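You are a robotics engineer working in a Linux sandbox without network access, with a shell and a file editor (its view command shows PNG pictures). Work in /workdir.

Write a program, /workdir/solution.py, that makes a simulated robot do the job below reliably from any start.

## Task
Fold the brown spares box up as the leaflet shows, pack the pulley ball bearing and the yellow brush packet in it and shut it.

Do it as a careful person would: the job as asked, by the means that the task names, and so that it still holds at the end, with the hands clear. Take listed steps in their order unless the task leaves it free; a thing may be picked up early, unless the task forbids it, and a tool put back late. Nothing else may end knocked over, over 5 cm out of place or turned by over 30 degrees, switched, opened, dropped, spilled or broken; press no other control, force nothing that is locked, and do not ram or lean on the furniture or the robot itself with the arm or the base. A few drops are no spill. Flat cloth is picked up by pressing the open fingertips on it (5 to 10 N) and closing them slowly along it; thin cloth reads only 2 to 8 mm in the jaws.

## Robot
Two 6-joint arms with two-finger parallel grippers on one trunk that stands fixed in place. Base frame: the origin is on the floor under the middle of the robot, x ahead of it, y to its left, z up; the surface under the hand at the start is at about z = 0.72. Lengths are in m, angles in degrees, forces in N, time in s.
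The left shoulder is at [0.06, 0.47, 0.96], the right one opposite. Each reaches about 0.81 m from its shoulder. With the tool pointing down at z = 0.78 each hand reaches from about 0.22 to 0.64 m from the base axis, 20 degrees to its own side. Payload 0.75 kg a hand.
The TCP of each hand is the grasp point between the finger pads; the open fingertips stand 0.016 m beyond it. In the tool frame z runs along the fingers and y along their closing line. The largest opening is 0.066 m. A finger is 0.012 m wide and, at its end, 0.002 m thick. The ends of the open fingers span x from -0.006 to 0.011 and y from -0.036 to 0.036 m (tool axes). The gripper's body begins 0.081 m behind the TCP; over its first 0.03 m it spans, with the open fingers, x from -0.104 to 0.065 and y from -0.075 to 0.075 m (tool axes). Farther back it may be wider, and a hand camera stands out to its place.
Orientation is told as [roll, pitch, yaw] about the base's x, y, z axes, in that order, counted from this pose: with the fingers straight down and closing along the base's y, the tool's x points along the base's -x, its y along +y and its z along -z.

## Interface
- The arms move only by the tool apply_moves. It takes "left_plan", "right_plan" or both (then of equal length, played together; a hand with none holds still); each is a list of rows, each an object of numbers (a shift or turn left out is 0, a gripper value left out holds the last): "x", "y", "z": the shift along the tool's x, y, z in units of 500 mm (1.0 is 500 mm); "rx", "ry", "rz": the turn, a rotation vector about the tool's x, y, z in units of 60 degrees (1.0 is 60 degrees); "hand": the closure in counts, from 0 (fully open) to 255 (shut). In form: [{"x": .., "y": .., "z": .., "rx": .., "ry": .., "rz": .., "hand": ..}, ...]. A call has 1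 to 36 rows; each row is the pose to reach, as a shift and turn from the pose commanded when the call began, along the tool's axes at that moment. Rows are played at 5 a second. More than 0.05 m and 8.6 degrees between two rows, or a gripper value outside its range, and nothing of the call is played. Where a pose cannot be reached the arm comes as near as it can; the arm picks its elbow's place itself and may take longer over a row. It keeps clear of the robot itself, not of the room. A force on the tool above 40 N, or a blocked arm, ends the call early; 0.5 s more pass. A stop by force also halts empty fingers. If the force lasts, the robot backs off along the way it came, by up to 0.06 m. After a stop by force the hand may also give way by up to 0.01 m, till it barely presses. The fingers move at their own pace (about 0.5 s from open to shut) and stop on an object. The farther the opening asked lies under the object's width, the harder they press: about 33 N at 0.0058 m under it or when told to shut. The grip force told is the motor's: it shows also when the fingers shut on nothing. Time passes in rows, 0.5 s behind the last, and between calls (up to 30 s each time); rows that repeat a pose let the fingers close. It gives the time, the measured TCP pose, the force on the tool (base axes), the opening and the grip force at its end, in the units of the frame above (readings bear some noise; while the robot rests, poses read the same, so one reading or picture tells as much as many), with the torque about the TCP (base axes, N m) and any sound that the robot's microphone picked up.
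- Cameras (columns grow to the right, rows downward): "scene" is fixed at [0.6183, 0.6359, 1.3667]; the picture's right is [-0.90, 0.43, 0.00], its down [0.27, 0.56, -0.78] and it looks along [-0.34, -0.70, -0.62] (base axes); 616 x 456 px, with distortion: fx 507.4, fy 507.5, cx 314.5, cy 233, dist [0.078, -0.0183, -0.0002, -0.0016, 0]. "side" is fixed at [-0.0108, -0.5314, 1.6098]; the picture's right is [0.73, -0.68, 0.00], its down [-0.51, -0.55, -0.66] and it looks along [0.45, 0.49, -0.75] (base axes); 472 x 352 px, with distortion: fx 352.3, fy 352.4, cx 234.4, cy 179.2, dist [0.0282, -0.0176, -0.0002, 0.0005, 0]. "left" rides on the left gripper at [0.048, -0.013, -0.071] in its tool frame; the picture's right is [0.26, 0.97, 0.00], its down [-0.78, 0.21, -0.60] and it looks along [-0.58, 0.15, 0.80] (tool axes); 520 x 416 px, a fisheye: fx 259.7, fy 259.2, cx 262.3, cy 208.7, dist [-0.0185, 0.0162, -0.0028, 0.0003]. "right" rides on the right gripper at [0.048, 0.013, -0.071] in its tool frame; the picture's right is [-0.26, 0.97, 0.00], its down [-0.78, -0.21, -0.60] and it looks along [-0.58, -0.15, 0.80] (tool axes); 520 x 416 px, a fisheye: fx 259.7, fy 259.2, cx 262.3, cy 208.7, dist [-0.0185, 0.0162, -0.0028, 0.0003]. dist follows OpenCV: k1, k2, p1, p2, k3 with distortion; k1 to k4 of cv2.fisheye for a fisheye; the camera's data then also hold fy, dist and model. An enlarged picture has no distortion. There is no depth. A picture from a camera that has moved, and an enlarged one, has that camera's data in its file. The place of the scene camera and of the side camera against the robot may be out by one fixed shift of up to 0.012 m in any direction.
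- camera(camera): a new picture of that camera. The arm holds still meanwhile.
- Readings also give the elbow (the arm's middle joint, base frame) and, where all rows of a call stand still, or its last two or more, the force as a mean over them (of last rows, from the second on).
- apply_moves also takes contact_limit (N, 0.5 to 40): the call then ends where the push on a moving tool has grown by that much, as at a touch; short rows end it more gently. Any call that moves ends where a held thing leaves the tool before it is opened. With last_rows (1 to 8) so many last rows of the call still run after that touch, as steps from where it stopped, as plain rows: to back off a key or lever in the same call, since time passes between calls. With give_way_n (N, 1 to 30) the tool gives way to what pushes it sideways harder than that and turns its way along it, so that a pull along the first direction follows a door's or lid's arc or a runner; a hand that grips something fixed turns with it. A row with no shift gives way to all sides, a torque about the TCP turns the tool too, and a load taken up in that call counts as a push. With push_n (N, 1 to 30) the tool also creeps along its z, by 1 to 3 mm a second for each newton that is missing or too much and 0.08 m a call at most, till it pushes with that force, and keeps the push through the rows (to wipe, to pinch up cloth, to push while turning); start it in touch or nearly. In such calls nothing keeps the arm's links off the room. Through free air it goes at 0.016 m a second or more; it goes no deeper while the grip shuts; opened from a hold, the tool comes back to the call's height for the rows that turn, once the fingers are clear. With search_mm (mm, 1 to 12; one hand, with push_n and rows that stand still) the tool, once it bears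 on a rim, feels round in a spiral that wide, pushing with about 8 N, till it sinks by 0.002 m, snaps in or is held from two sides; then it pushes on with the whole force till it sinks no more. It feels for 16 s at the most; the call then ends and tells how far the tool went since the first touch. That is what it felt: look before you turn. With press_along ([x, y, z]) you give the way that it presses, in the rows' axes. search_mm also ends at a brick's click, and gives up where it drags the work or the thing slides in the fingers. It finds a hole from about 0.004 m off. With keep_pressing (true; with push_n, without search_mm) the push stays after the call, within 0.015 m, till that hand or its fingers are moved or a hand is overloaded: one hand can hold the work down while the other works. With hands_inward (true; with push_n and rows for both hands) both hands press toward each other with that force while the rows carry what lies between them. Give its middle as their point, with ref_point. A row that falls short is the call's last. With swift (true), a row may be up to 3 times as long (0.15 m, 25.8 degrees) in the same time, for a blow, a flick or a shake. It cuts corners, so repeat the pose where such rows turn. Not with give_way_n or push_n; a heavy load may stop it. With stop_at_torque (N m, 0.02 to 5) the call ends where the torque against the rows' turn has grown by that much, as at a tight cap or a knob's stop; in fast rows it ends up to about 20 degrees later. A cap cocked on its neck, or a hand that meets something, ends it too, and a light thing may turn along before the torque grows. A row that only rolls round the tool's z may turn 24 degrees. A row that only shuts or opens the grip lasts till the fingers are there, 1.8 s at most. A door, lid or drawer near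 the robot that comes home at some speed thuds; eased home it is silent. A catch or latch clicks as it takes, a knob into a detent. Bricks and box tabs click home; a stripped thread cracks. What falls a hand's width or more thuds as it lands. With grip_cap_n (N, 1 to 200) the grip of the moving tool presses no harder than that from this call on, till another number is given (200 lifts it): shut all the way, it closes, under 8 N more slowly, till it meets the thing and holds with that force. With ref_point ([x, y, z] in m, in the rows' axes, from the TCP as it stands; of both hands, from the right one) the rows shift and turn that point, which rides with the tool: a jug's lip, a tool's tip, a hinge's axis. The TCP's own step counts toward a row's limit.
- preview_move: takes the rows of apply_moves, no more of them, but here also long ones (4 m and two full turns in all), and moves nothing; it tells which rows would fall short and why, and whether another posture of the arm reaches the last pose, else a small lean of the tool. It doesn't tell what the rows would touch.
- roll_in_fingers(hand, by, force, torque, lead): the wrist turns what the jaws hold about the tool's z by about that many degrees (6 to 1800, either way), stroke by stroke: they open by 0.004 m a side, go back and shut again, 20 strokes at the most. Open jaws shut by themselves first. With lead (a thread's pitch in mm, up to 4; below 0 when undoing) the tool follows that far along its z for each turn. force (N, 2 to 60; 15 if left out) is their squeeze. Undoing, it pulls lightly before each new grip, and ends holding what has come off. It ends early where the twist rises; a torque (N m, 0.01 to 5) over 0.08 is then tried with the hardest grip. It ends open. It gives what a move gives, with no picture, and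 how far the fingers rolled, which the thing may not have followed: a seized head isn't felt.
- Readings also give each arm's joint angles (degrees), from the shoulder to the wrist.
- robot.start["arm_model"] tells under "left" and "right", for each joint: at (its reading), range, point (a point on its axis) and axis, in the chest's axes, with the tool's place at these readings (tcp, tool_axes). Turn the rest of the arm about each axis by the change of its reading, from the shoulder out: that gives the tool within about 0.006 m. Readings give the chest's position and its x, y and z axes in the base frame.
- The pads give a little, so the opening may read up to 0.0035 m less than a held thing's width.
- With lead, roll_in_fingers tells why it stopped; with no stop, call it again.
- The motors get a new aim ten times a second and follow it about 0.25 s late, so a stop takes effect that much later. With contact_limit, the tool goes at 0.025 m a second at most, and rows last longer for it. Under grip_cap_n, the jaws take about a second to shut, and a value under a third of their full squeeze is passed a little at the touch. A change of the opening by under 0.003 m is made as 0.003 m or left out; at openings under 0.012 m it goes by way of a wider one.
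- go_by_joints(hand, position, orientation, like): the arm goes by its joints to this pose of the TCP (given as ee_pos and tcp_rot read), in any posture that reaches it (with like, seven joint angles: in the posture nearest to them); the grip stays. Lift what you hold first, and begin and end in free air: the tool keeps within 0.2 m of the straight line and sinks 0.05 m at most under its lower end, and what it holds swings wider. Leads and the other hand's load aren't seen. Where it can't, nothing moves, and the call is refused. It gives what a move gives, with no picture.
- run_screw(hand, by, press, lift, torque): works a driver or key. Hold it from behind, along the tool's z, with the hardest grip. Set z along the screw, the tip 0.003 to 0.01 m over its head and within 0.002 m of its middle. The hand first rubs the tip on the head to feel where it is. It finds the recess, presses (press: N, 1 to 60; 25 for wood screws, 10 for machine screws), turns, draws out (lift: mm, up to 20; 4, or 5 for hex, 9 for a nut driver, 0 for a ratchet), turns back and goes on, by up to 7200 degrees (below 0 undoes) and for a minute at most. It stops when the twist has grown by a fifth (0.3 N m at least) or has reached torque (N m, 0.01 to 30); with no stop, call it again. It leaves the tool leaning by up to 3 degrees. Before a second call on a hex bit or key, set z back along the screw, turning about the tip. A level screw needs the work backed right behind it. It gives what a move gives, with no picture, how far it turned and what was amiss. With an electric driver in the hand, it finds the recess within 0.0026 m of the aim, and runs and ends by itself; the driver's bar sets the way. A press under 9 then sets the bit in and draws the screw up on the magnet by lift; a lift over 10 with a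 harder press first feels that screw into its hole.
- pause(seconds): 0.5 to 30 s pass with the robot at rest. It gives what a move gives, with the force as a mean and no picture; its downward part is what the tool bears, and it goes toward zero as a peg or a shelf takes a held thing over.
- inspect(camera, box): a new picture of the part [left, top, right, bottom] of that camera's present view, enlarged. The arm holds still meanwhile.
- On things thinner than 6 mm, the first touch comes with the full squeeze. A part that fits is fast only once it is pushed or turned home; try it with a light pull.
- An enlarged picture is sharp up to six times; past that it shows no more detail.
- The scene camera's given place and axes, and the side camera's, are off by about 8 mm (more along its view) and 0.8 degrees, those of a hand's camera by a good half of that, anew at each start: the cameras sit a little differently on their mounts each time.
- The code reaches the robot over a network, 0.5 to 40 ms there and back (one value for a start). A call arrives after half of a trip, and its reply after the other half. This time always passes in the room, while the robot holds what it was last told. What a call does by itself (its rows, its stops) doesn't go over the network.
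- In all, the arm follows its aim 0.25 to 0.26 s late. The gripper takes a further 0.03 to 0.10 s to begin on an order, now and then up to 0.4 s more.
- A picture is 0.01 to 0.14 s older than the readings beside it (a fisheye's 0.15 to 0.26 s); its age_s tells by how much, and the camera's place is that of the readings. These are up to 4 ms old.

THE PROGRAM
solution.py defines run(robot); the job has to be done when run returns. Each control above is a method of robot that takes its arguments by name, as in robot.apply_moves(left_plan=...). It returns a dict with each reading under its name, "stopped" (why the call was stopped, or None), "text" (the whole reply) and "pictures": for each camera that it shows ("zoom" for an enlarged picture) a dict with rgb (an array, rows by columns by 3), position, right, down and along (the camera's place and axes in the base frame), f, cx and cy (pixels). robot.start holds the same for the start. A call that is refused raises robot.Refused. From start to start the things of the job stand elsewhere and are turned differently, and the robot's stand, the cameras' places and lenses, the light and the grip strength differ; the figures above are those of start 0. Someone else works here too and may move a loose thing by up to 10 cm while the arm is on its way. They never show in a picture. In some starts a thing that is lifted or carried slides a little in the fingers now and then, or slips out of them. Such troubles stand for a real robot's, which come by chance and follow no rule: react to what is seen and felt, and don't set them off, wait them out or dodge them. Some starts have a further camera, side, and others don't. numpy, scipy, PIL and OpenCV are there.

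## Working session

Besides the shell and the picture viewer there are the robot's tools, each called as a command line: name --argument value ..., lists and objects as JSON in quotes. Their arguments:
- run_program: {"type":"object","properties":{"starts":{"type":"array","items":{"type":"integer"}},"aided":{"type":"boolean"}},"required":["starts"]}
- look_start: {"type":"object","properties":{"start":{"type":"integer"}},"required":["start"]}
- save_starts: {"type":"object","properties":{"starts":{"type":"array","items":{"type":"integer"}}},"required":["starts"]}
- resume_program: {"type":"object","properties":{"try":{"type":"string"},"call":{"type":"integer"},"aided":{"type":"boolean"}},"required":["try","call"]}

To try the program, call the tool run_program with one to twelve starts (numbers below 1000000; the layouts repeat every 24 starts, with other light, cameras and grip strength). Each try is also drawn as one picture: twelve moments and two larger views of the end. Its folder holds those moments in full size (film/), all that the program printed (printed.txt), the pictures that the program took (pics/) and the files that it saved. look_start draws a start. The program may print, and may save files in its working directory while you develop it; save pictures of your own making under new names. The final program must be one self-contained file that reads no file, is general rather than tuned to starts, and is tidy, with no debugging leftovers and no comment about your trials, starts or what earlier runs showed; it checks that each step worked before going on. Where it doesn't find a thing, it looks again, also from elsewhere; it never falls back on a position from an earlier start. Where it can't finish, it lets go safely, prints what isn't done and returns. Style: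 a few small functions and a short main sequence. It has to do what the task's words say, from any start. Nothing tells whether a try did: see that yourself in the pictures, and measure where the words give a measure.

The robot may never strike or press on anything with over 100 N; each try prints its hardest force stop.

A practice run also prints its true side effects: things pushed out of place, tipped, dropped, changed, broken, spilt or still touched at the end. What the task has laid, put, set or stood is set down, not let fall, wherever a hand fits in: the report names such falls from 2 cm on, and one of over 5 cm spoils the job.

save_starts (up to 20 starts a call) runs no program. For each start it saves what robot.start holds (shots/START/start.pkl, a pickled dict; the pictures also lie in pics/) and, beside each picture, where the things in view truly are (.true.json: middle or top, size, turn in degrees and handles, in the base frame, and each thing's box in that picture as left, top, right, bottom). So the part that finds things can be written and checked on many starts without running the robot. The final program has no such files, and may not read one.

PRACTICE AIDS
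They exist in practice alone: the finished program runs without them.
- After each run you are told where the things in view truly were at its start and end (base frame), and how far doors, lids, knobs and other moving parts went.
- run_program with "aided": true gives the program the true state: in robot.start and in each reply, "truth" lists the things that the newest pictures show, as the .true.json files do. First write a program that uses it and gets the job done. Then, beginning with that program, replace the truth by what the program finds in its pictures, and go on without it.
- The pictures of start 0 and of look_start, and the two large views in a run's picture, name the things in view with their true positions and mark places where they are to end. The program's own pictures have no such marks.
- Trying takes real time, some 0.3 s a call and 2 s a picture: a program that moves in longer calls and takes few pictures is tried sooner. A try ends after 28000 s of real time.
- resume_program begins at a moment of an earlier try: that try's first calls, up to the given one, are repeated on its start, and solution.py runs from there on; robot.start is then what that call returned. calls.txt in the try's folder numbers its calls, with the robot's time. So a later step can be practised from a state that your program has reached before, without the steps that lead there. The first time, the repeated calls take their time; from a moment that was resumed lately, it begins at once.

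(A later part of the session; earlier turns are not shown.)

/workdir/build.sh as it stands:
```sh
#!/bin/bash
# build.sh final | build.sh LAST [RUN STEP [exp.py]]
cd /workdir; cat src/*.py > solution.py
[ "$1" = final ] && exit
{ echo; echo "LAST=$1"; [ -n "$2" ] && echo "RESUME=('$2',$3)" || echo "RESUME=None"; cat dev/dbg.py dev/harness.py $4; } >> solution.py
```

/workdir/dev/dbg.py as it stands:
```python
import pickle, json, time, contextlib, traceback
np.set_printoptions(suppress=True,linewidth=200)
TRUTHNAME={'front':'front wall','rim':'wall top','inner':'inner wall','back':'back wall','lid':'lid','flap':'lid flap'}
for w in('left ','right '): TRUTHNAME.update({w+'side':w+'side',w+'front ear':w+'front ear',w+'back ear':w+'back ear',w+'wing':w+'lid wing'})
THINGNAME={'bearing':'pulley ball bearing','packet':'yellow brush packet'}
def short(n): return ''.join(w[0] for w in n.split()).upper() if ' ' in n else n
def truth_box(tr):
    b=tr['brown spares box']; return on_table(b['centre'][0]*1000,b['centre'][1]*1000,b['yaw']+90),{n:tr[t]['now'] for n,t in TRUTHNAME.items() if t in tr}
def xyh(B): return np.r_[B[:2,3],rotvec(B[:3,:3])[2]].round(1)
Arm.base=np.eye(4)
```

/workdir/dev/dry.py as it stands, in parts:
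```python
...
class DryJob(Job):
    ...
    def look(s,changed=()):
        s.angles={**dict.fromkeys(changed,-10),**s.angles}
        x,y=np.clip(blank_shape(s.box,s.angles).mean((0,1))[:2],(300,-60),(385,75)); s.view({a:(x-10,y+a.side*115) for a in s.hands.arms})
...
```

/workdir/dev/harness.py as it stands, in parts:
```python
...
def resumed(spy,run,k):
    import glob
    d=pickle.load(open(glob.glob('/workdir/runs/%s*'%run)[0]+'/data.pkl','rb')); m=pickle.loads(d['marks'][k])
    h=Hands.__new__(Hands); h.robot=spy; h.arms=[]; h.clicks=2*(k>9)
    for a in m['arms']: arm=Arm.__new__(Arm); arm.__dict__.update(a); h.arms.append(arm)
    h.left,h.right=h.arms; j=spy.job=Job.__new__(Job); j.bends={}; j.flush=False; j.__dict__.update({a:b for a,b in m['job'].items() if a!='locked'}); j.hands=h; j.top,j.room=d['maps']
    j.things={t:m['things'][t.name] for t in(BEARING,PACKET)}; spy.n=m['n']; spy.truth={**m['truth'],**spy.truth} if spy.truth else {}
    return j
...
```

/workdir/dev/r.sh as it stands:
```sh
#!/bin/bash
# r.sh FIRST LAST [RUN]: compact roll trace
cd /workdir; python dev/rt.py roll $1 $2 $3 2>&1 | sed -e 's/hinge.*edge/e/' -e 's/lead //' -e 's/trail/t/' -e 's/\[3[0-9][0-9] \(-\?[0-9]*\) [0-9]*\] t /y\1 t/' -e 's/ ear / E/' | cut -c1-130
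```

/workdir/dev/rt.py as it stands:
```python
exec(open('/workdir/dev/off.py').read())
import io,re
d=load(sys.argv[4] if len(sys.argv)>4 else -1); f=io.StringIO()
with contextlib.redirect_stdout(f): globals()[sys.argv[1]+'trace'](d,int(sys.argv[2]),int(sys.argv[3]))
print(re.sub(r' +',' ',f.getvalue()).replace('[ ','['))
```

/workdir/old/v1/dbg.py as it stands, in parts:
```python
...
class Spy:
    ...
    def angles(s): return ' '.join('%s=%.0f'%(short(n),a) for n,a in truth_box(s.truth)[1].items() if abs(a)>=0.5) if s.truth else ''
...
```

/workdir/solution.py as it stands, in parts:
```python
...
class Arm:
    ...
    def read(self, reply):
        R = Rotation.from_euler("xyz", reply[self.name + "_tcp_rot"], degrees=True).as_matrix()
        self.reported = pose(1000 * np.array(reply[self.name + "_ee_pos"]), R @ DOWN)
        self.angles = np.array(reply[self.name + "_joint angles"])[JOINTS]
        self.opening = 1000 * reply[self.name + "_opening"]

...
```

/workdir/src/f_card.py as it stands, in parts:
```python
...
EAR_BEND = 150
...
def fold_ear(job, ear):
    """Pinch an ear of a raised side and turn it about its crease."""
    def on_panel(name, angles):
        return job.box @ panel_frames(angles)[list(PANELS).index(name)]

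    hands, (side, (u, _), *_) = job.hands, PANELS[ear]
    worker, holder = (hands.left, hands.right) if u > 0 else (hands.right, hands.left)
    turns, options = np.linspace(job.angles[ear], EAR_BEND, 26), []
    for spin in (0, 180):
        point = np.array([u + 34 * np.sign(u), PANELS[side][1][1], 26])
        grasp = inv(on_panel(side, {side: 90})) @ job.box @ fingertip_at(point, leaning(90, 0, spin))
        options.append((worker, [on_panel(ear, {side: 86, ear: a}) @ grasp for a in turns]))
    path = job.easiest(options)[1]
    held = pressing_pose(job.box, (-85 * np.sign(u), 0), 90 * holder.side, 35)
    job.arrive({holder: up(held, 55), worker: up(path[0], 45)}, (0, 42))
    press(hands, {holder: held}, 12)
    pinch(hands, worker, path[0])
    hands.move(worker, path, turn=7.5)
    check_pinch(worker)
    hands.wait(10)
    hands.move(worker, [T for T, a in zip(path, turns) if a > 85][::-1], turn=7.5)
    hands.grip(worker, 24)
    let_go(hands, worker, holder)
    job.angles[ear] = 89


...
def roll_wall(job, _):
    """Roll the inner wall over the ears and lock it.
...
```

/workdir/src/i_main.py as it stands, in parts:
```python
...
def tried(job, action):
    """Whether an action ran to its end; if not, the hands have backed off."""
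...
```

```bash
cd /workdir && sed -i "s/h.clicks=2\*(k>9)/h.clicks=2*(k!='end' and k>9)/" dev/harness.py && cat > dev/e_straddle.py <<'E'
def experiment(j):
    j.look(("front","rim","inner")); j.angles.update(ROLLED)
    tried(j,lambda:roll_wall(j,None)); j.look(("front","rim","inner"))
E
./build.sh 99 076_start76 "'end'" dev/e_straddle.py; tail -3 runs/076_start76/calls.txt | cut -c1-150
```

```text
477 908.6 s pause
478 908.6 s camera
479 912.0 s apply_moves
```

resume_program --try "076_start76" --call 479 --aided true

```text
start 76: the program ran to its end; ended at 991 s after 48 calls; force stops 1, the hardest at 40 N; side effects: none; picture: runs/077_start76/film.png
truly, at the start (base frame, m): brown spares box middle [0.358, 0.149, 0.721], turned -62.0 degrees; pulley ball bearing middle [0.574, 0.334, 0.731], turned 160.0 degrees; brown spares box inside top [0.36, 0.15, 0.723], turned -62.0 degrees; yellow brush packet middle [0.333, -0.031, 0.731], turned 5.0 degrees; brown spares box right front ear middle [0.332, 0.022, 0.721], turned to -0.0 degrees (shut 90.0, open 0.0); brown spares box left lid wing middle [0.457, 0.304, 0.721], turned to 0.0 degrees (shut 90.0, open 0.0); brown spares box right side middle [0.405, 0.06, 0.721], turned to 0.0 degrees (shut 90.0, open 0.0); brown spares box left back ear middle [0.383, 0.276, 0.721], turned to 0.0 degrees (shut 90.0, open 0.0); brown spares box front wall middle [0.286, 0.112, 0.721], turned to -0.0 degrees (shut 90.0, open 0.0); brown spares box wall top middle [0.266, 0.101, 0.721], turned to -0.0 degrees (shut 90.0, open 0.0); brown spares box inner wall middle [0.246, 0.091, 0.721], turned to -0.0 degrees (shut 90.0, open 0.0); brown spares box left side middle [0.311, 0.239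, 0.721], turned to 0.0 degrees (shut 90.0, open 0.0); brown spares box lid middle [0.497, 0.223, 0.721], turned to -0.0 degrees (shut 90.0, open 0.0); brown spares box right back ear middle [0.476, 0.098, 0.721], turned to 0.0 degrees (shut 90.0, open 0.0); brown spares box back wall middle [0.43, 0.187, 0.721], turned to -0.0 degrees (shut 90.0, open 0.0); brown spares box lid flap middle [0.561, 0.256, 0.721], turned to 0.0 degrees (shut 90.0, open 0.0)
truly, at the end (base frame, m): brown spares box middle [0.341, 0.007, 0.721], turned -1.0 degrees; pulley ball bearing middle [0.555, 0.431, 0.731], turned 160.0 degrees; brown spares box inside top [0.341, 0.009, 0.723], turned -1.0 degrees; yellow brush packet middle [0.302, -0.285, 0.731], turned 6.0 degrees; brown spares box wall top middle [0.34, -0.052, 0.76], turned to 90.8 degrees (shut 90.0, open 0.0); brown spares box front wall middle [0.34, -0.055, 0.741], turned to 89.2 degrees (shut 90.0, open 0.0); brown spares box inner wall middle [0.34, -0.048, 0.741], turned to 88.2 degrees (shut 90.0, open 0.0); brown spares box left front ear middle [0.283, -0.051, 0.741], turned to 89.5 degrees (shut 90.0, open 0.0); brown spares box right front ear middle [0.398, -0.052, 0.741], turned to 89.5 degrees (shut 90.0, open 0.0); brown spares box lid middle [0.343, 0.164, 0.722], turned to -0.2 degrees (shut 90.0, open 0.0); brown spares box left back ear middle [0.282, 0.068, 0.741], turned to 84.9 degrees (shut 90.0, open 0.0); brown spares box left side middle [0.259, 0.008, 0.741], turned to 89.3 degrees (shut 90.0, open 0.0); brown spares box left lid wing middle [0.251, 0.168, 0.722], turned to 0.0 degrees (shut 90.0, open 0.0); brown spares box back wall middle [0.342, 0.088, 0.722], turned to 0.2 degrees (shut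 90.0, open 0.0); brown spares box lid flap middle [0.343, 0.236, 0.722], turned to -0.1 degrees (shut 90.0, open 0.0); brown spares box right back ear middle [0.401, 0.066, 0.741], turned to 86.1 degrees (shut 90.0, open 0.0)
truly, parts that move: brown spares box right front ear turns from 90 (shut) to 0 (open) degrees: -0 at the start, -28.3 to 150.3 on the way, 89.5 at the end; brown spares box left lid wing turns from 90 (shut) to 0 (open) degrees: 0 at the start, 0 to 0 on the way, 0 at the end; brown spares box right side turns from 90 (shut) to 0 (open) degrees: 0 at the start, -0.1 to 146.5 on the way, 89.3 at the end; brown spares box left back ear turns from 90 (shut) to 0 (open) degrees: 0 at the start, -25.9 to 150 on the way, 84.9 at the end; brown spares box front wall turns from 90 (shut) to 0 (open) degrees: -0 at the start, -0.4 to 90.7 on the way, 89.2 at the end; brown spares box wall top turns from 90 (shut) to 0 (open) degrees: -0 at the start, -0 to 99.3 on the way, 90.8 at the end; brown spares box inner wall turns from 90 (shut) to 0 (open) degrees: -0 at the start, -0 to 108.4 on the way, 88.2 at the end; brown spares box left side turns from 90 (shut) to 0 (open) degrees: 0 at the start, -0.1 to 145.2 on the way, 89.3 at the end
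```

```bash
cd /workdir; cat runs/077_start76/log.txt | cut -c1-150; dev/r.sh 484 518 077_start76
```

```text
  #484 look [341.   12.4  89.8] off [ 0.   3.4 -0.2] pur 1.00 front=88(89) rim=51(82) inner=36(97) LBE=90(85) RS=84(88)
  #527 look [341.    9.3  89.4] off [0.  2.3 0.4] pur 1.00 front=88(89) rim=81(91) inner=98(88) LBE=90(85)
calls 527 sim 991 real 97 cpu 2 02:08:33
END front=89 rim=91 inner=88 back=0 lid=-0 flap=-0 LS=89 LFE=90 LBE=85 LW=0 RS=89 RFE=90 RBE=86 RW=0
485 [52 103] [49 106] t [110 87] F [-1 4] op60 | 89 82 97 E90 e [-7 5] y9 t0 
486 [52 103] [49 106] t [110 87] F [0 3] op60 | 89 82 97 E90 e [-7 5] y9 t0 
487 [-28 66] [-27 65] t [8 65] F [11 2] op36 | 89 82 97 E90 e [-7 5] y9 t0 
488 [-27 24] [-27 24] t [9 24] F [-2 4] op36 | 89 82 97 E90 e [-7 5] y9 t0 
489 [-15 22] [-15 24] t [-1 22] F [-9 -3] op14 | 89 82 97 E90 e [-7 5] y9 t0 
490 [-11 22] [-13 24] t [-2 22] F [-7 0] op8 | 90 83 98 E90 e [-6 5] y9 t0 
491 [-11 22] [-13 24] t [-3 22] F [-7 1] op8 | 90 83 98 E90 e [-6 5] y9 t0 
492 [-11 22] [-13 24] t [-2 22] F [1 -1] op9 | 90 83 98 E90 e [-6 5] y9 t0 
493 [-11 7] [-12 13] t [-2 7] F [-3 0] op9 | 90 86 95 E90 e [-6 5] y9 t0 
494 [-14 6] [-15 13] t [1 7] F [-2 0] op15 | 89 85 94 E90 e [-7 5] y9 t0 
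495 [-15 21] [-16 24] t [0 21] F [-9 -8] op15 | 89 85 94 E90 e [-7 5] y8 t0 
496 [-11 22] [-13 24] t [-3 22] F [-10 -1] op8 | 90 85 96 E90 e [-6 5] y8 t0 
497 [-11 22] [-13 24] t [-3 22] F [-6 0] op8 | 90 85 96 E90 e [-6 5] y8 t0 
498 [-11 22] [-13 24] t [-2 22] F [-3 -2] op9 | 89 85 96 E90 e [-6 5] y8 t0 
499 [-11 7] [-13 13] t [-2 7] F [4 0] op9 | 90 87 94 E90 e [-6 4] y8 t0 
500 [-14 7] [-16 13] t [1 7] F [-1 -1] op15 | 89 86 93 E90 e [-7 5] y8 t0 
501 [-15 22] [-16 24] t [0 22] F [-11 -7] op15 | 89 86 93 E90 e [-7 5] y8 t0 
502 [-11 23] [-13 24] t [-3 23] F [-4 -1] op8 | 90 86 94 E90 e [-6 4] y8 t0 
503 [-11 23] [-13 24] t [-3 23] F [-4 -1] op8 | 90 86 94 E90 e [-6 4] y8 t0 
504 [-11 23] [-13 24] t [-2 23] F [-1 -1] op9 | 89 86 94 E90 e [-6 4] y8 t1 
505 [-11 3] [-14 13] t [-2 3] F [-8 0] op9 | 90 90 90 E90 e [-6 4] y7 t0 
506 [-14 4] [-17 13] t [1 4] F [-6 -2] op15 | 89 89 90 E90 e [-7 4] y7 t0 
507 [-14 21] [-17 24] t [1 21] F [-4 -8] op15 | 89 89 90 E90 e [-7 4] y7 t0 
508 [-11 22] [-14 24] t [-2 22] F [-6 -2] op8 | 89 89 92 E90 e [-6 4] y7 t0 
509 [-11 22] [-14 24] t [-2 22] F [-5 -3] op8 | 89 89 92 E90 e [-6 4] y7 t0 
510 [-11 22] [-14 24] t [-2 22] F [-11 -2] op9 | 89 89 92 E90 e [-6 4] y7 t1 
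511 [-11 4] [-14 13] t [-2 5] F [8 -1] op9 | 90 91 90 E90 e [-6 4] y7 t0 
512 [-13 5] [-17 13] t [2 5] F [2 1] op15 | 89 89 90 E90 e [-7 4] y7 t0 
513 [-14 20] [-17 24] t [1 20] F [-8 -7] op15 | 89 89 90 E90 e [-7 4] y7 t0 
514 [-11 21] [-14 24] t [-3 21] F [-13 -2] op8 | 90 89 91 E90 e [-6 4] y7 t0 
515 [-11 20] [-14 24] t [-2 20] F [-12 -2] op8 | 90 89 91 E90 e [-6 4] y7 t0 
516 [-11 20] [-14 24] t [-3 20] F [-12 -1] op9 | 89 89 91 E90 e [-6 4] y7 t0 
517 [-11 4] [-14 13] t [-2 4] F [7 0] op9 | 90 92 88 E90 e [-6 4] y7 t0 
518 [-14 4] [-17 13] t [1 5] F [-5 -2] op15 | 89 91 88 E90 e [-7 4] y7 t0 
```

```bash
cd /workdir && python - <<'E'
def sub(p,a,b):
    s=open(p).read(); assert s.count(a)==1,(p,a,s.count(a)); open(p,'w').write(s.replace(a,b))
sub('src/f_card.py',"np.linspace(job.angles[ear], EAR_BEND, 26)","np.linspace(job.angles.get(ear, 0), EAR_BEND, 26)")
E
./build.sh final; awk 'length>120{print FILENAME": "FNR": "length}' src/*.py; grep -n "angles\[" src/*.py | cut -c1-140; python -m pyflakes solution.py 2>&1 | head; tail -c 300 solution.py; cp solution.py old/final_078.py
```

```text
src/g_lid.py: 100: 121
src/d_vision.py:206:        return moved, {name: angles[name] + turn for name, turn in zip(angles, turns)}, cameras
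src/d_vision.py:231:    guess = np.r_[box[:2, 3], heading(box), [angles[name] for name in changed]]
src/f_card.py:106:        self.go(*[behind(a) for a in angles[::-2] if a > 30], (width + 10, 25), (width + 20, 70))
src/f_card.py:135:    job.angles[name] = 15 if flat else fold.rest
src/f_card.py:163:    job.angles[ear] = 89
src/f_card.py:224:    front, bend = job.angles["front"], job.angles["rim"] + job.angles["inner"]
src/g_lid.py:62:    hands, back, lid = job.hands, job.angles["back"], job.angles["lid"]
src/g_lid.py:95:    hands, flap = job.hands, np.clip(job.angles["flap"], 40, 75)
src/g_lid.py:122:    if job.angles["back"] + job.angles["lid"] > 155:      # only ajar
src/i_main.py:16:    return job.angles.get("back", 0) > 26 and job.angles["back"] + job.angles["lid"] > 31
src/i_main.py:20:    back, lid = job.angles["back"], job.angles["lid"]
python3.13: No module named pyflakes
t), list(STEPS)
    if tried(job, job.survey) or tried(job, job.survey):
        while todo and accomplish(job, todo[0]):
            del todo[0]
    tried(job, lambda: job.arrive({}))
    print("Not done: " + ", ".join(step.what for step in todo) if todo else "The box is folded, packed and shut.")
```

```bash
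cd /workdir && sed -n 90,112p src/g_lid.py && cat build.sh && wc -l src/*.py solution.py
```

```text
    return apply(hands.left.pose, FINGERTIP - WIDE / 2 * Y)[2] - TABLE


def tuck_flap(job, frame):
    """Squeeze the springy flap towards the clawing left hand and lead it down behind the front wall."""
    hands, flap = job.hands, np.clip(job.angles["flap"], 40, 75)
    left, right = hands.left, hands.right
    hook, extra = Stroke(hands, right, frame, 0, -35, 0), 0
    hands.move(right, [hook.at(-185, 70), hook.at(-170, 125), hook.at(*on_flap(57, flap, 24, 25))])
    hands.play({right: hook.line(*on_flap(57, flap, 21, 4), step=6), left: claw(hands, frame, 57).line(*BACKING)})
    for lid, flap in ((57, flap + 12), (57, max(76, flap + 15)), (58, 93), (59, 109), (65, 109), (70, 109), (74.5, 109)):
        point, backer = on_flap(lid, flap, 21, 4), claw(hands, frame, lid)
        for _ in range(3):
            fx, fz = arc((flap - 30) / 11 / np.sin(np.radians(flap)) + extra, lid - 90)
            hands.play({right: hook.line(*point, fx, fz, least=4), left: backer.line(*BACKING, -fx, least=4)})
            short = point[0] - BACKING[0] - (hook.tip() - backer.tip())[0]
            extra = np.clip(extra + np.clip(short / 4, -1.5, 1.5), -3.5, 3)
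            if abs(short) < 1.5:
                break
    for lid, force in (80, 6), (82, 8), (84, 10):
        hands.play({left: claw(hands, frame, lid).line(*BACKING, -fx, -force, least=5)})
        if claw_height(hands) < 53:
            break
#!/bin/bash
# build.sh final | build.sh LAST [RUN STEP [exp.py]]
cd /workdir; cat src/*.py > solution.py
[ "$1" = final ] && exit
{ echo; echo "LAST=$1"; [ -n "$2" ] && echo "RESUME=('$2',$3)" || echo "RESUME=None"; cat dev/dbg.py dev/harness.py $4; } >> solution.py
   105 src/a_geom.py
   244 src/b_arm.py
    87 src/c_blank.py
   273 src/d_vision.py
   132 src/e_job.py
   288 src/f_card.py
   141 src/g_lid.py
    72 src/h_things.py
    83 src/i_main.py
  1425 solution.py
  2850 total
```

```bash
cd /workdir && python - <<'E'
p='src/g_lid.py'
s=open(p).read()
old="""    for lid, flap in ((57, flap + 12), (57, max(76, flap + 15)), (58, 93), (59, 109), (65, 109), (70, 109), (74.5, 109)):
"""
new="""    stages = (57, flap + 12), (57, max(76, flap + 15)), (58, 93), (59, 109), (65, 109), (70, 109), (74.5, 109)
    for lid, flap in stages:
"""
assert old in s
open(p,'w').write(s.replace(old,new))
E
./build.sh final && python -c "import ast;ast.parse(open('solution.py').read())" && awk 'length>120' solution.py | wc -l && cp solution.py old/final_078.py && sed -n 1,440p solution.py
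```

```text
0
"""Fold the spares box as the leaflet shows, pack the bearing and the packet, shut the lid.

Lengths are in mm, angles in degrees, forces in N; poses are 4x4 matrices.
The box frame has its origin on the table under the middle of the floor panel,
x towards the lid and y to the left.
"""
import re
from collections import namedtuple
from itertools import product

import cv2
import numpy as np
from scipy.ndimage import binary_opening, distance_transform_edt, gaussian_filter1d, map_coordinates, maximum_filter1d
from scipy.optimize import least_squares
from scipy.spatial.transform import Rotation

X, Y, Z = np.eye(3)
DOWN = np.diag([-1.0, 1.0, -1.0])
TABLE = 720.0


class Trouble(Exception):
    """A step did not go as planned."""


# ---------------------------------------------------------------- geometry

def unit(v):
    return np.asarray(v, float) / np.linalg.norm(v)


def rot(axis, angle=1.0):
    return cv2.Rodrigues(np.asarray(axis, float) * np.radians(angle))[0]


def rotvec(R):
    return np.degrees(Rotation.from_matrix(R).as_rotvec())


def pose(position=(0, 0, 0), R=np.eye(3)):
    T = np.eye(4)
    T[:3, :3], T[:3, 3] = R, position
    return T


def inv(T):
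    return pose(-T[:3, :3].T @ T[:3, 3], T[:3, :3].T)


def apply(T, points):
    return np.asarray(points, float) @ T[:3, :3].T + T[:3, 3]


def about(point, axis, angle):
    R = rot(axis, angle)
    return pose(point - R @ point, R)


def nudged(T, d):
    """T shifted by d[:3] and turned about its own origin by the rotation vector d[3:]."""
    return pose(T[:3, 3] + d[:3], rot(d[3:]) @ T[:3, :3])


def gap(A, B):
    """The nudge that takes A to B."""
    return np.r_[B[:3, 3] - A[:3, 3], rotvec(B[:3, :3] @ A[:3, :3].T)]


def between(A, B, count):
    return [nudged(A, gap(A, B) * share) for share in np.linspace(0, 1, count)]


def up(T, height):
    return nudged(T, np.r_[0, 0, height, 0, 0, 0])


def apart(A, B):
    """The distance between two poses, seen from above."""
    return np.linalg.norm((A - B)[:2, 3])


def heading(T):
    return np.degrees(np.arctan2(T[1, 0], T[0, 0]))


def on_table(x, y, turn=0):
    return pose([x, y, TABLE], rot(Z, turn))


def from_axes(position_m, axes):
    U, _, V = np.linalg.svd(np.array(axes).T)
    return pose(1000 * np.array(position_m), U @ V)


def leaning(towards, tilt, spin=0):
    """Tool orientation with the hand leaning by tilt towards a heading.

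    With spin 0 or 180 the jaws close along that heading, with 90 or -90 across it."""
    return rot(Z, towards) @ rot(Y, tilt) @ rot(Z, spin - 90) @ DOWN


def arc(radius, angle):
    return radius * np.cos(np.radians(angle)), radius * np.sin(np.radians(angle))


# ---------------------------------------------------------------- arms

JOINTS = [0, 1, 3, 4, 5, 6]                           # the third reading is a dummy
STIFFNESS = np.array([45, 265, 227, 50, 90, 10.0])    # N m / rad
FRICTION = np.array([0.15, 0.82, 0.44, 0.15, 0.22, 0.18])  # lag of a moving joint, degrees
SAG = np.array([0, 2.3, 1.85, 0, 0, 0]) / 1000        # degrees per mm of lever to the wrist
SINK = np.array([0, 0.55, 0.05, 0, 0, 0])             # how far the joints sink after a stop
WIDE = 66.0
FINGERTIP = np.array([2.0, 0, 16])
HAND_CORNERS = np.array([(x, y, z) for xs, ys, zs in (((-22, 22), (-75, 75), (-111, -81)),
                                                      ((-122, 65), (-25, 25), (-150, -90)))
                         for x in xs for y in ys for z in zs])
PLATFORM = 190, 835                                   # front and top of the robot's own deck
NO_FORCE = np.zeros(3)
PARK = np.array([25, -5, 110, 0, 75, 0.0])


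class Arm:
    """One arm: its kinematics, its calibration and what it was last told."""

    def __init__(self, start, name):
        model = start["arm_model"][name]
        chest = from_axes(start["chest position"], start["chest axes"])
        self.name, self.side = name, 1 if name == "left" else -1
        self.zero = np.array(model["at"])[JOINTS]
        self.limits = np.array(model["range"])[JOINTS].T
        self.points = apply(chest, 1000 * np.array(model["point"])[JOINTS])
        self.axes = [chest[:3, :3] @ unit(model["axis"][j]) for j in JOINTS]
        self.tool = chest @ from_axes(model["tcp"], model["tool_axes"])
        self.offset = np.zeros(6)      # true joint angles less their readings
        self.mount = np.eye(4)         # true camera pose in the frame of the reported one
        self.base = np.eye(4)          # how the whole arm is displaced
        self.unsure = True             # of the pose that the motors hold
        self.read(start)
        self.camera = inv(self.reported) @ camera_pose(start["pictures"][name])
        self.reset(self.reported)

    def chain(self, q):
        """Tool pose, and point and axis of each joint, at the angles q."""
        T, points, axes = self.base, [], []
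        for point, axis, turn in zip(self.points, self.axes, q - self.zero):
            points.append(apply(T, point))
            axes.append(T[:3, :3] @ axis)
            T = T @ about(point, axis, turn)
        return T @ self.tool, np.array(points), np.array(axes)

    def forward(self, q):
        return self.chain(np.asarray(q, float))[0]

    def reckoned(self, readings):
        """The tool pose that the robot itself reckons from joint readings."""
        return inv(self.base) @ self.forward(readings)

    def eye(self, readings):
        """The true pose of the hand's camera."""
        return self.forward(readings + self.offset) @ self.camera @ self.mount

    def solve(self, T, q):
        """Joint angles for the pose T, found from the guess q, and the miss in mm."""
        weight = np.array([1, 1, 1, 3.5, 3.5, 3.5])
        for _ in range(50):
            F, points, axes = self.chain(q)
            miss = gap(F, T) * weight
            if np.linalg.norm(miss) < 0.02:
                break
            J = np.c_[np.radians(np.cross(axes, F[:3, 3] - points)), axes] * weight
            step = np.linalg.solve(J @ J.T + 0.003 * np.eye(6), J @ miss)
            q = np.clip(q + step * min(1, 20 / np.abs(step).max()), *self.limits)
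        return q, np.linalg.norm(miss)

    def posture(self, T):
        """The least twisted joint angles that reach T, or None."""
        found = [self.solve(T, np.array([50.0, 35, 85, roll, pitch, spin]))
                 for roll, pitch in ((0, 45), (80, 45), (-80, 45), (0, -45)) for spin in (-90, 90)]
        found = [q for q, miss in found if miss < 0.5]
        return min(found, key=lambda q: 1.3 * abs(q[3]) + 0.3 * abs(q[5]) + 60 * (q[4] < 0), default=None)

    def ease(self, poses, room):
        """The least margin, in about degrees, that the arm keeps on its way through the poses.

        room is a map of the distance to whatever stands on the table."""
        q, margins = self.posture(poses[0]), []
        for T in poses if q is not None else ():
            q, miss = self.solve(T, q)
            x, _, z = (corners := apply(T, HAND_CORNERS)).T
            deck = np.maximum(x - PLATFORM[0], z - PLATFORM[1]).min()
            clear = (read_map(room, corners) + 0.2 * (z - TABLE)).min()
            margins += [*(q - self.limits[0]), *(self.limits[1] - q), abs(q[4]) - 10, (q[2] - 40) / 2,
                        deck / 2, clear / 3, 50 - 50 * miss]
        return min(margins, default=-999)

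    def read(self, reply):
        R = Rotation.from_euler("xyz", reply[self.name + "_tcp_rot"], degrees=True).as_matrix()
        self.reported = pose(1000 * np.array(reply[self.name + "_ee_pos"]), R @ DOWN)
        self.angles = np.array(reply[self.name + "_joint angles"])[JOINTS]
        self.opening = 1000 * reply[self.name + "_opening"]

    @property
    def pose(self):
        """Where the tool truly is."""
        return self.forward(self.angles + self.offset)

    def reset(self, sent):
        """Start planning afresh from the readings; sent is the pose that the motors hold."""
        self.sent, self.goal_q, self.goal = sent, self.angles + self.offset, self.pose
        self.drift, self.force, self.jaws = np.zeros(6), NO_FORCE, self.opening

    def command(self, q, force):
        """The pose to send so that the soft joints come to q while the fingertips exert force."""
        self.drift = np.clip(self.drift + (q - self.goal_q) / 0.12, -1, 1)
        self.goal_q, self.force = q, force
        self.goal, points, axes = self.chain(q)
        torque = np.cross(axes, apply(self.goal, FINGERTIP) - points) @ force / 1000
        sag = SAG * (np.cross(axes, points[4] - points) @ -Z)
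        give = np.degrees(torque / STIFFNESS) + FRICTION * self.drift - sag
        return self.reckoned(q - self.offset + give)

    def line(self, targets, force=NO_FORCE, step=20, turn=6, least=1):
        """Commands for straight moves through the targets, with the force ramped over the first."""
        commands = []
        for target in np.reshape(targets, (-1, 4, 4)):
            begin, force_before = self.goal, self.force
            d = gap(begin, target)
            n = int(max(least, np.ceil(np.linalg.norm(d[:3]) / step), np.ceil(np.linalg.norm(d[3:]) / turn)))
            for share in np.arange(1, n + 1) / n:
                q, miss = self.solve(nudged(begin, d * share), self.goal_q)
                if miss > 4:
                    raise Trouble(f"the {self.name} arm cannot reach {target[:3, 3].round()}")
                commands.append(self.command(q, force_before + (force - force_before) * share))
        return commands

    def raised(self, q, height):
        """Joint angles like q, but with the tool at least at a height above the table."""
        T = self.forward(q)
        return self.solve(up(T, max(0, TABLE + height - T[2, 3])), q)[0]

    def swing(self, q):
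        """Commands for a move through free air, straight in the joints."""
        begin, share = self.goal_q, np.linspace(0, 1, 9)
        path = [self.forward(begin + (q - begin) * s) for s in share]
        steps = np.array([gap(a, b) for a, b in zip(path, path[1:])]).reshape(-1, 2, 3)
        n = int(0.99 + max(8 * (np.linalg.norm(steps, axis=2) / [30, 6.5]).max(), np.abs(q - begin).max() / 10))
        return [self.command(begin + (q - begin) * (i + 1) / n, NO_FORCE) for i in range(n)]


def short_steps(begin, poses):
    """The poses, with more put in between wherever one row could not make the step."""
    rows = []
    for a, b in zip([begin, *poses], poses):
        d = gap(a, b)
        rows += between(a, b, 2 + int(max(np.linalg.norm(d[:3]) / 45, np.linalg.norm(d[3:]) / 8.3)))[1:]
    return rows


class Hands:
    """The two arms and the calls that move them."""

    def __init__(self, robot):
        self.robot, self.clicks = robot, 0
        self.left, self.right = self.arms = Arm(robot.start, "left"), Arm(robot.start, "right")

    def other(self, arm):
        return self.left if arm is self.right else self.right

    def wait(self, seconds):
        if seconds:
            self.take(self.robot.pause(seconds=seconds))

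    def take(self, reply):
        self.clicks += (reply.get("heard") or "").count("click")
        for arm in self.arms:
            arm.read(reply)
        return reply

    def jump(self, arm, q):
        """Go to the joint angles q with the robot's own planner; this also fixes the commanded pose."""
        T = arm.reckoned(q - arm.offset)
        rpy = Rotation.from_matrix(T[:3, :3] @ DOWN).as_euler("xyz", degrees=True)
        self.take(self.robot.go_by_joints(hand=arm.name, position=(T[:3, 3] / 1000).tolist(),
                                          orientation=rpy.tolist(), like=np.insert(q, 2, 0).tolist()))
        arm.reset(T)
        arm.unsure = False

    def play(self, commands, carrying=False, **options):
        """Play lists of commanded poses, given per arm, together."""
        while any(commands.values()):
            commands = {arm: short_steps(arm.sent, poses or [arm.sent]) for arm, poses in commands.items()}
            count, plans = min(36, max(map(len, commands.values()))), {}
            for arm, poses in commands.items():
                poses += poses[-1:] * (count - len(poses))
                steps = [gap(np.eye(4), inv(arm.sent) @ T) / [500, 500, 500, 60, 60, 60] for T in poses[:count]]
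                closure = float(np.clip(255 * (1 - arm.jaws / WIDE), 0, 255))
                plans[arm.name + "_plan"] = [dict(zip(("x", "y", "z", "rx", "ry", "rz"), s.tolist()), hand=closure)
                                             for s in steps]
                arm.sent = poses[count - 1]
            reply = self.take(self.robot.apply_moves(**plans, **options))
            stopped = reply["stopped"] or next((key for key in reply if "out of reach" in key), None)
            if stopped:
                count = int(re.search(r"row (\d+)|$", stopped)[1] or count) - 1
                for arm in self.arms:
                    commands.setdefault(arm, [arm.sent] * (count + 1))
                    arm.sent, arm.unsure = arm.reckoned(arm.angles - SINK), True
                if carrying or "left the tool" not in stopped:     # card may give way between the jaws
                    for arm in self.arms:
                        arm.reset(arm.sent)
                    raise Trouble(stopped)
            commands = {arm: poses[count:] for arm, poses in commands.items()}

    def move(self, arm, targets, force=NO_FORCE, carrying=False, **pace):
        self.play({arm: arm.line(targets, force, **pace)}, carrying)

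    def grip(self, arm, opening, cap=200):
        arm.jaws = opening
        self.play({arm: [arm.sent] * 4}, grip_cap_n=cap)

    def picture(self, arm):
        """A picture from the hand's camera, with the joint readings that go with it."""
        self.wait(0.5)
        picture = self.robot.camera(camera=arm.name)["pictures"][arm.name]
        readings = arm.solve(arm.base @ camera_pose(picture) @ inv(arm.camera), arm.angles)[0]
        return dict(without_fingers(picture, arm), arm=arm, readings=readings)

    def back_off(self):
        """Stop pushing, let go and draw both hands back from whatever they touch."""
        for arm in self.arms:
            arm.reset(arm.sent)
            arm.unsure = True
        for wider, back, lift in ((0, 0, 0), (20, 0, 0), (0, 25, 10), (0, 0, 40)):
            commands = {}
            for arm in self.arms:
                arm.jaws = min(WIDE, arm.jaws + wider * (arm.jaws > 0.6))
                q = arm.solve(up(arm.goal @ pose(-back * Z), lift), arm.goal_q)[0]
                commands[arm] = arm.swing(q) + 2 * [arm.command(q, NO_FORCE)]
            try:
                self.play(commands)
            except (Trouble, self.robot.Refused) as trouble:
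                print("While backing off:", trouble)


def fingertip_at(point, R, finger=0, opening=0):
    """Tool pose that puts a fingertip at point; finger is +1 or -1 for one jaw, 0 for the middle."""
    return pose(point - R @ (FINGERTIP + finger * opening / 2 * Y), R)


# ---------------------------------------------------------------- the blank

HALF = 1.5   # half the card's thickness, and the height of the creases


def panel_table():
    """name: (parent, a point on the crease, crease axis, convex outline when flat)."""
    def across(u0, v0, u1, v1):
        return [(u0, v0), (u0, -v0), (u1, -v1), (u1, v1)]

    panels = {
        "floor": (None, (0, 0), X, across(-61.5, 81.5, 61.5, 81.5)),
        "front": ("floor", (-61.5, 0), Y, across(-100.6, 82.9, -61.5, 82.9)),
        "rim": ("front", (-100.6, 0), Y, across(-107.4, 79, -100.6, 79)),
        "inner": ("rim", (-107.4, 0), Y, across(-144, 75.8, -107.4, 78.6)),
        "back": ("floor", (61.5, 0), -Y, across(61.5, 81.5, 100.6, 81.5)),
        "lid": ("back", (100.6, 0), -Y, across(100.6, 78.2, 213.5, 78.2)),
        "flap": ("lid", (213.5, 0), -Y, across(213.5, 72.7, 244.5, 60.8))}
    for s, side in ((1, "left "), (-1, "right ")):
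        for name, parent, (u, v), axis, outline in (
                ("side", "floor", (0, 81.5), s * X, [(-58.5, 120.6), (-58.5, 81.5), (58.5, 81.5), (58.5, 120.6)]),
                ("front ear", side + "side", (-58.2, 0), Y,
                 [(-108.2, 108.4), (-108.2, 84.8), (-58.2, 84.8), (-58.2, 118.7), (-88.1, 118.7)]),
                ("back ear", side + "side", (58.2, 0), -Y,
                 [(58.2, 119), (58.2, 85.3), (104.2, 85.3), (104.2, 109), (84.3, 119)]),
                ("wing", "lid", (0, 77), s * X, [(106.6, 77), (207, 77), (194.9, 108.6), (140.8, 108.6),
                                                 (128.7, 102.3), (118.7, 95.7), (111.8, 89.4), (107.8, 83.5)]),
                ("tab", "inner", (0, 0), Y, [(-146.8, 60.3), (-146.8, 29.5), (-144, 27.5), (-144, 62.1)])):
            panels[side + name] = (parent, (u, s * v), axis, [(a, s * b) for a, b in outline[::s]])
    return panels


PANELS = panel_table()
CORNERS = np.array([[(u, v, HALF) for u, v in (outline + outline[-1:] * 4)[:8]] for *_, outline in PANELS.values()])


def panel_frames(angles):
    """Pose of every panel in the box frame, for crease angles given by name."""
    frames = {None: np.eye(4)}
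    for name, (parent, point, axis, _) in PANELS.items():
        angle = angles.get(name, 0)
        frames[name] = frames[parent] @ about(np.array([*point, HALF]), axis, angle) if angle else frames[parent]
    return np.array([frames[name] for name in PANELS])


def outlines():
    """Points along the outlines (panel, place, direction, outward normal) and each panel's half planes."""
    samples, planes = [], []
    for index, (_, _, _, outline) in enumerate(PANELS.values()):
        corners = np.array(outline)
        edges = np.roll(corners, -1, 0) - corners
        lengths = np.linalg.norm(edges, axis=1)
        along = edges / lengths[:, None]
        outward = np.c_[along[:, 1], -along[:, 0]]
        planes.append((outward, (outward * corners).sum(1)))
        for corner, edge, count, a, o in zip(corners, edges, (lengths / 5).astype(int), along, outward):
            samples += [[index, *(corner + edge * (k + 0.5) / count), HALF, *a, 0, *o, 0] for k in range(count)]
    samples = np.array(samples)
    return samples[:, 0].astype(int), samples[:, 1:4], samples[:, 4:7], samples[:, 7:], planes


OWNER, SPOTS, ALONG, OUTWARD, PLANES = outlines()


def placed(frames, points):
    return np.einsum("nij,nj->ni", frames[:, :3, :3], points) + frames[:, :3, 3]


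def blank_shape(box, angles):
    """The corners of every panel."""
    frames = box @ panel_frames(angles)
    return np.einsum("nij,nkj->nki", frames[:, :3, :3], CORNERS) + frames[:, None, :3, 3]


def first_hit(frames, eye, points, grow=0.0):
    """The share of the way from eye to each point at which the ray first meets card (inf if never)."""
    share = np.full(len(points), np.inf)
    for frame, (normals, limits) in zip(frames, PLANES):
        local = inv(frame)
        origin = apply(local, eye)
        rays = apply(local, points) - origin
        t = (HALF + np.sign(origin[2] - HALF) * HALF - origin[2]) / (rays[:, 2] + 1e-9)
        inside = ((origin[:2] + t[:, None] * rays[:, :2]) @ normals.T <= limits + grow).all(1)
        share = np.where(inside & (t > 0), np.minimum(share, t), share)
    return share


# ---------------------------------------------------------------- seeing

CELL = 2.0
GRID = np.stack(np.meshgrid(np.arange(100, 900, CELL), np.arange(-600, 600, CELL), [TABLE]), -1)[:, :, 0]
```

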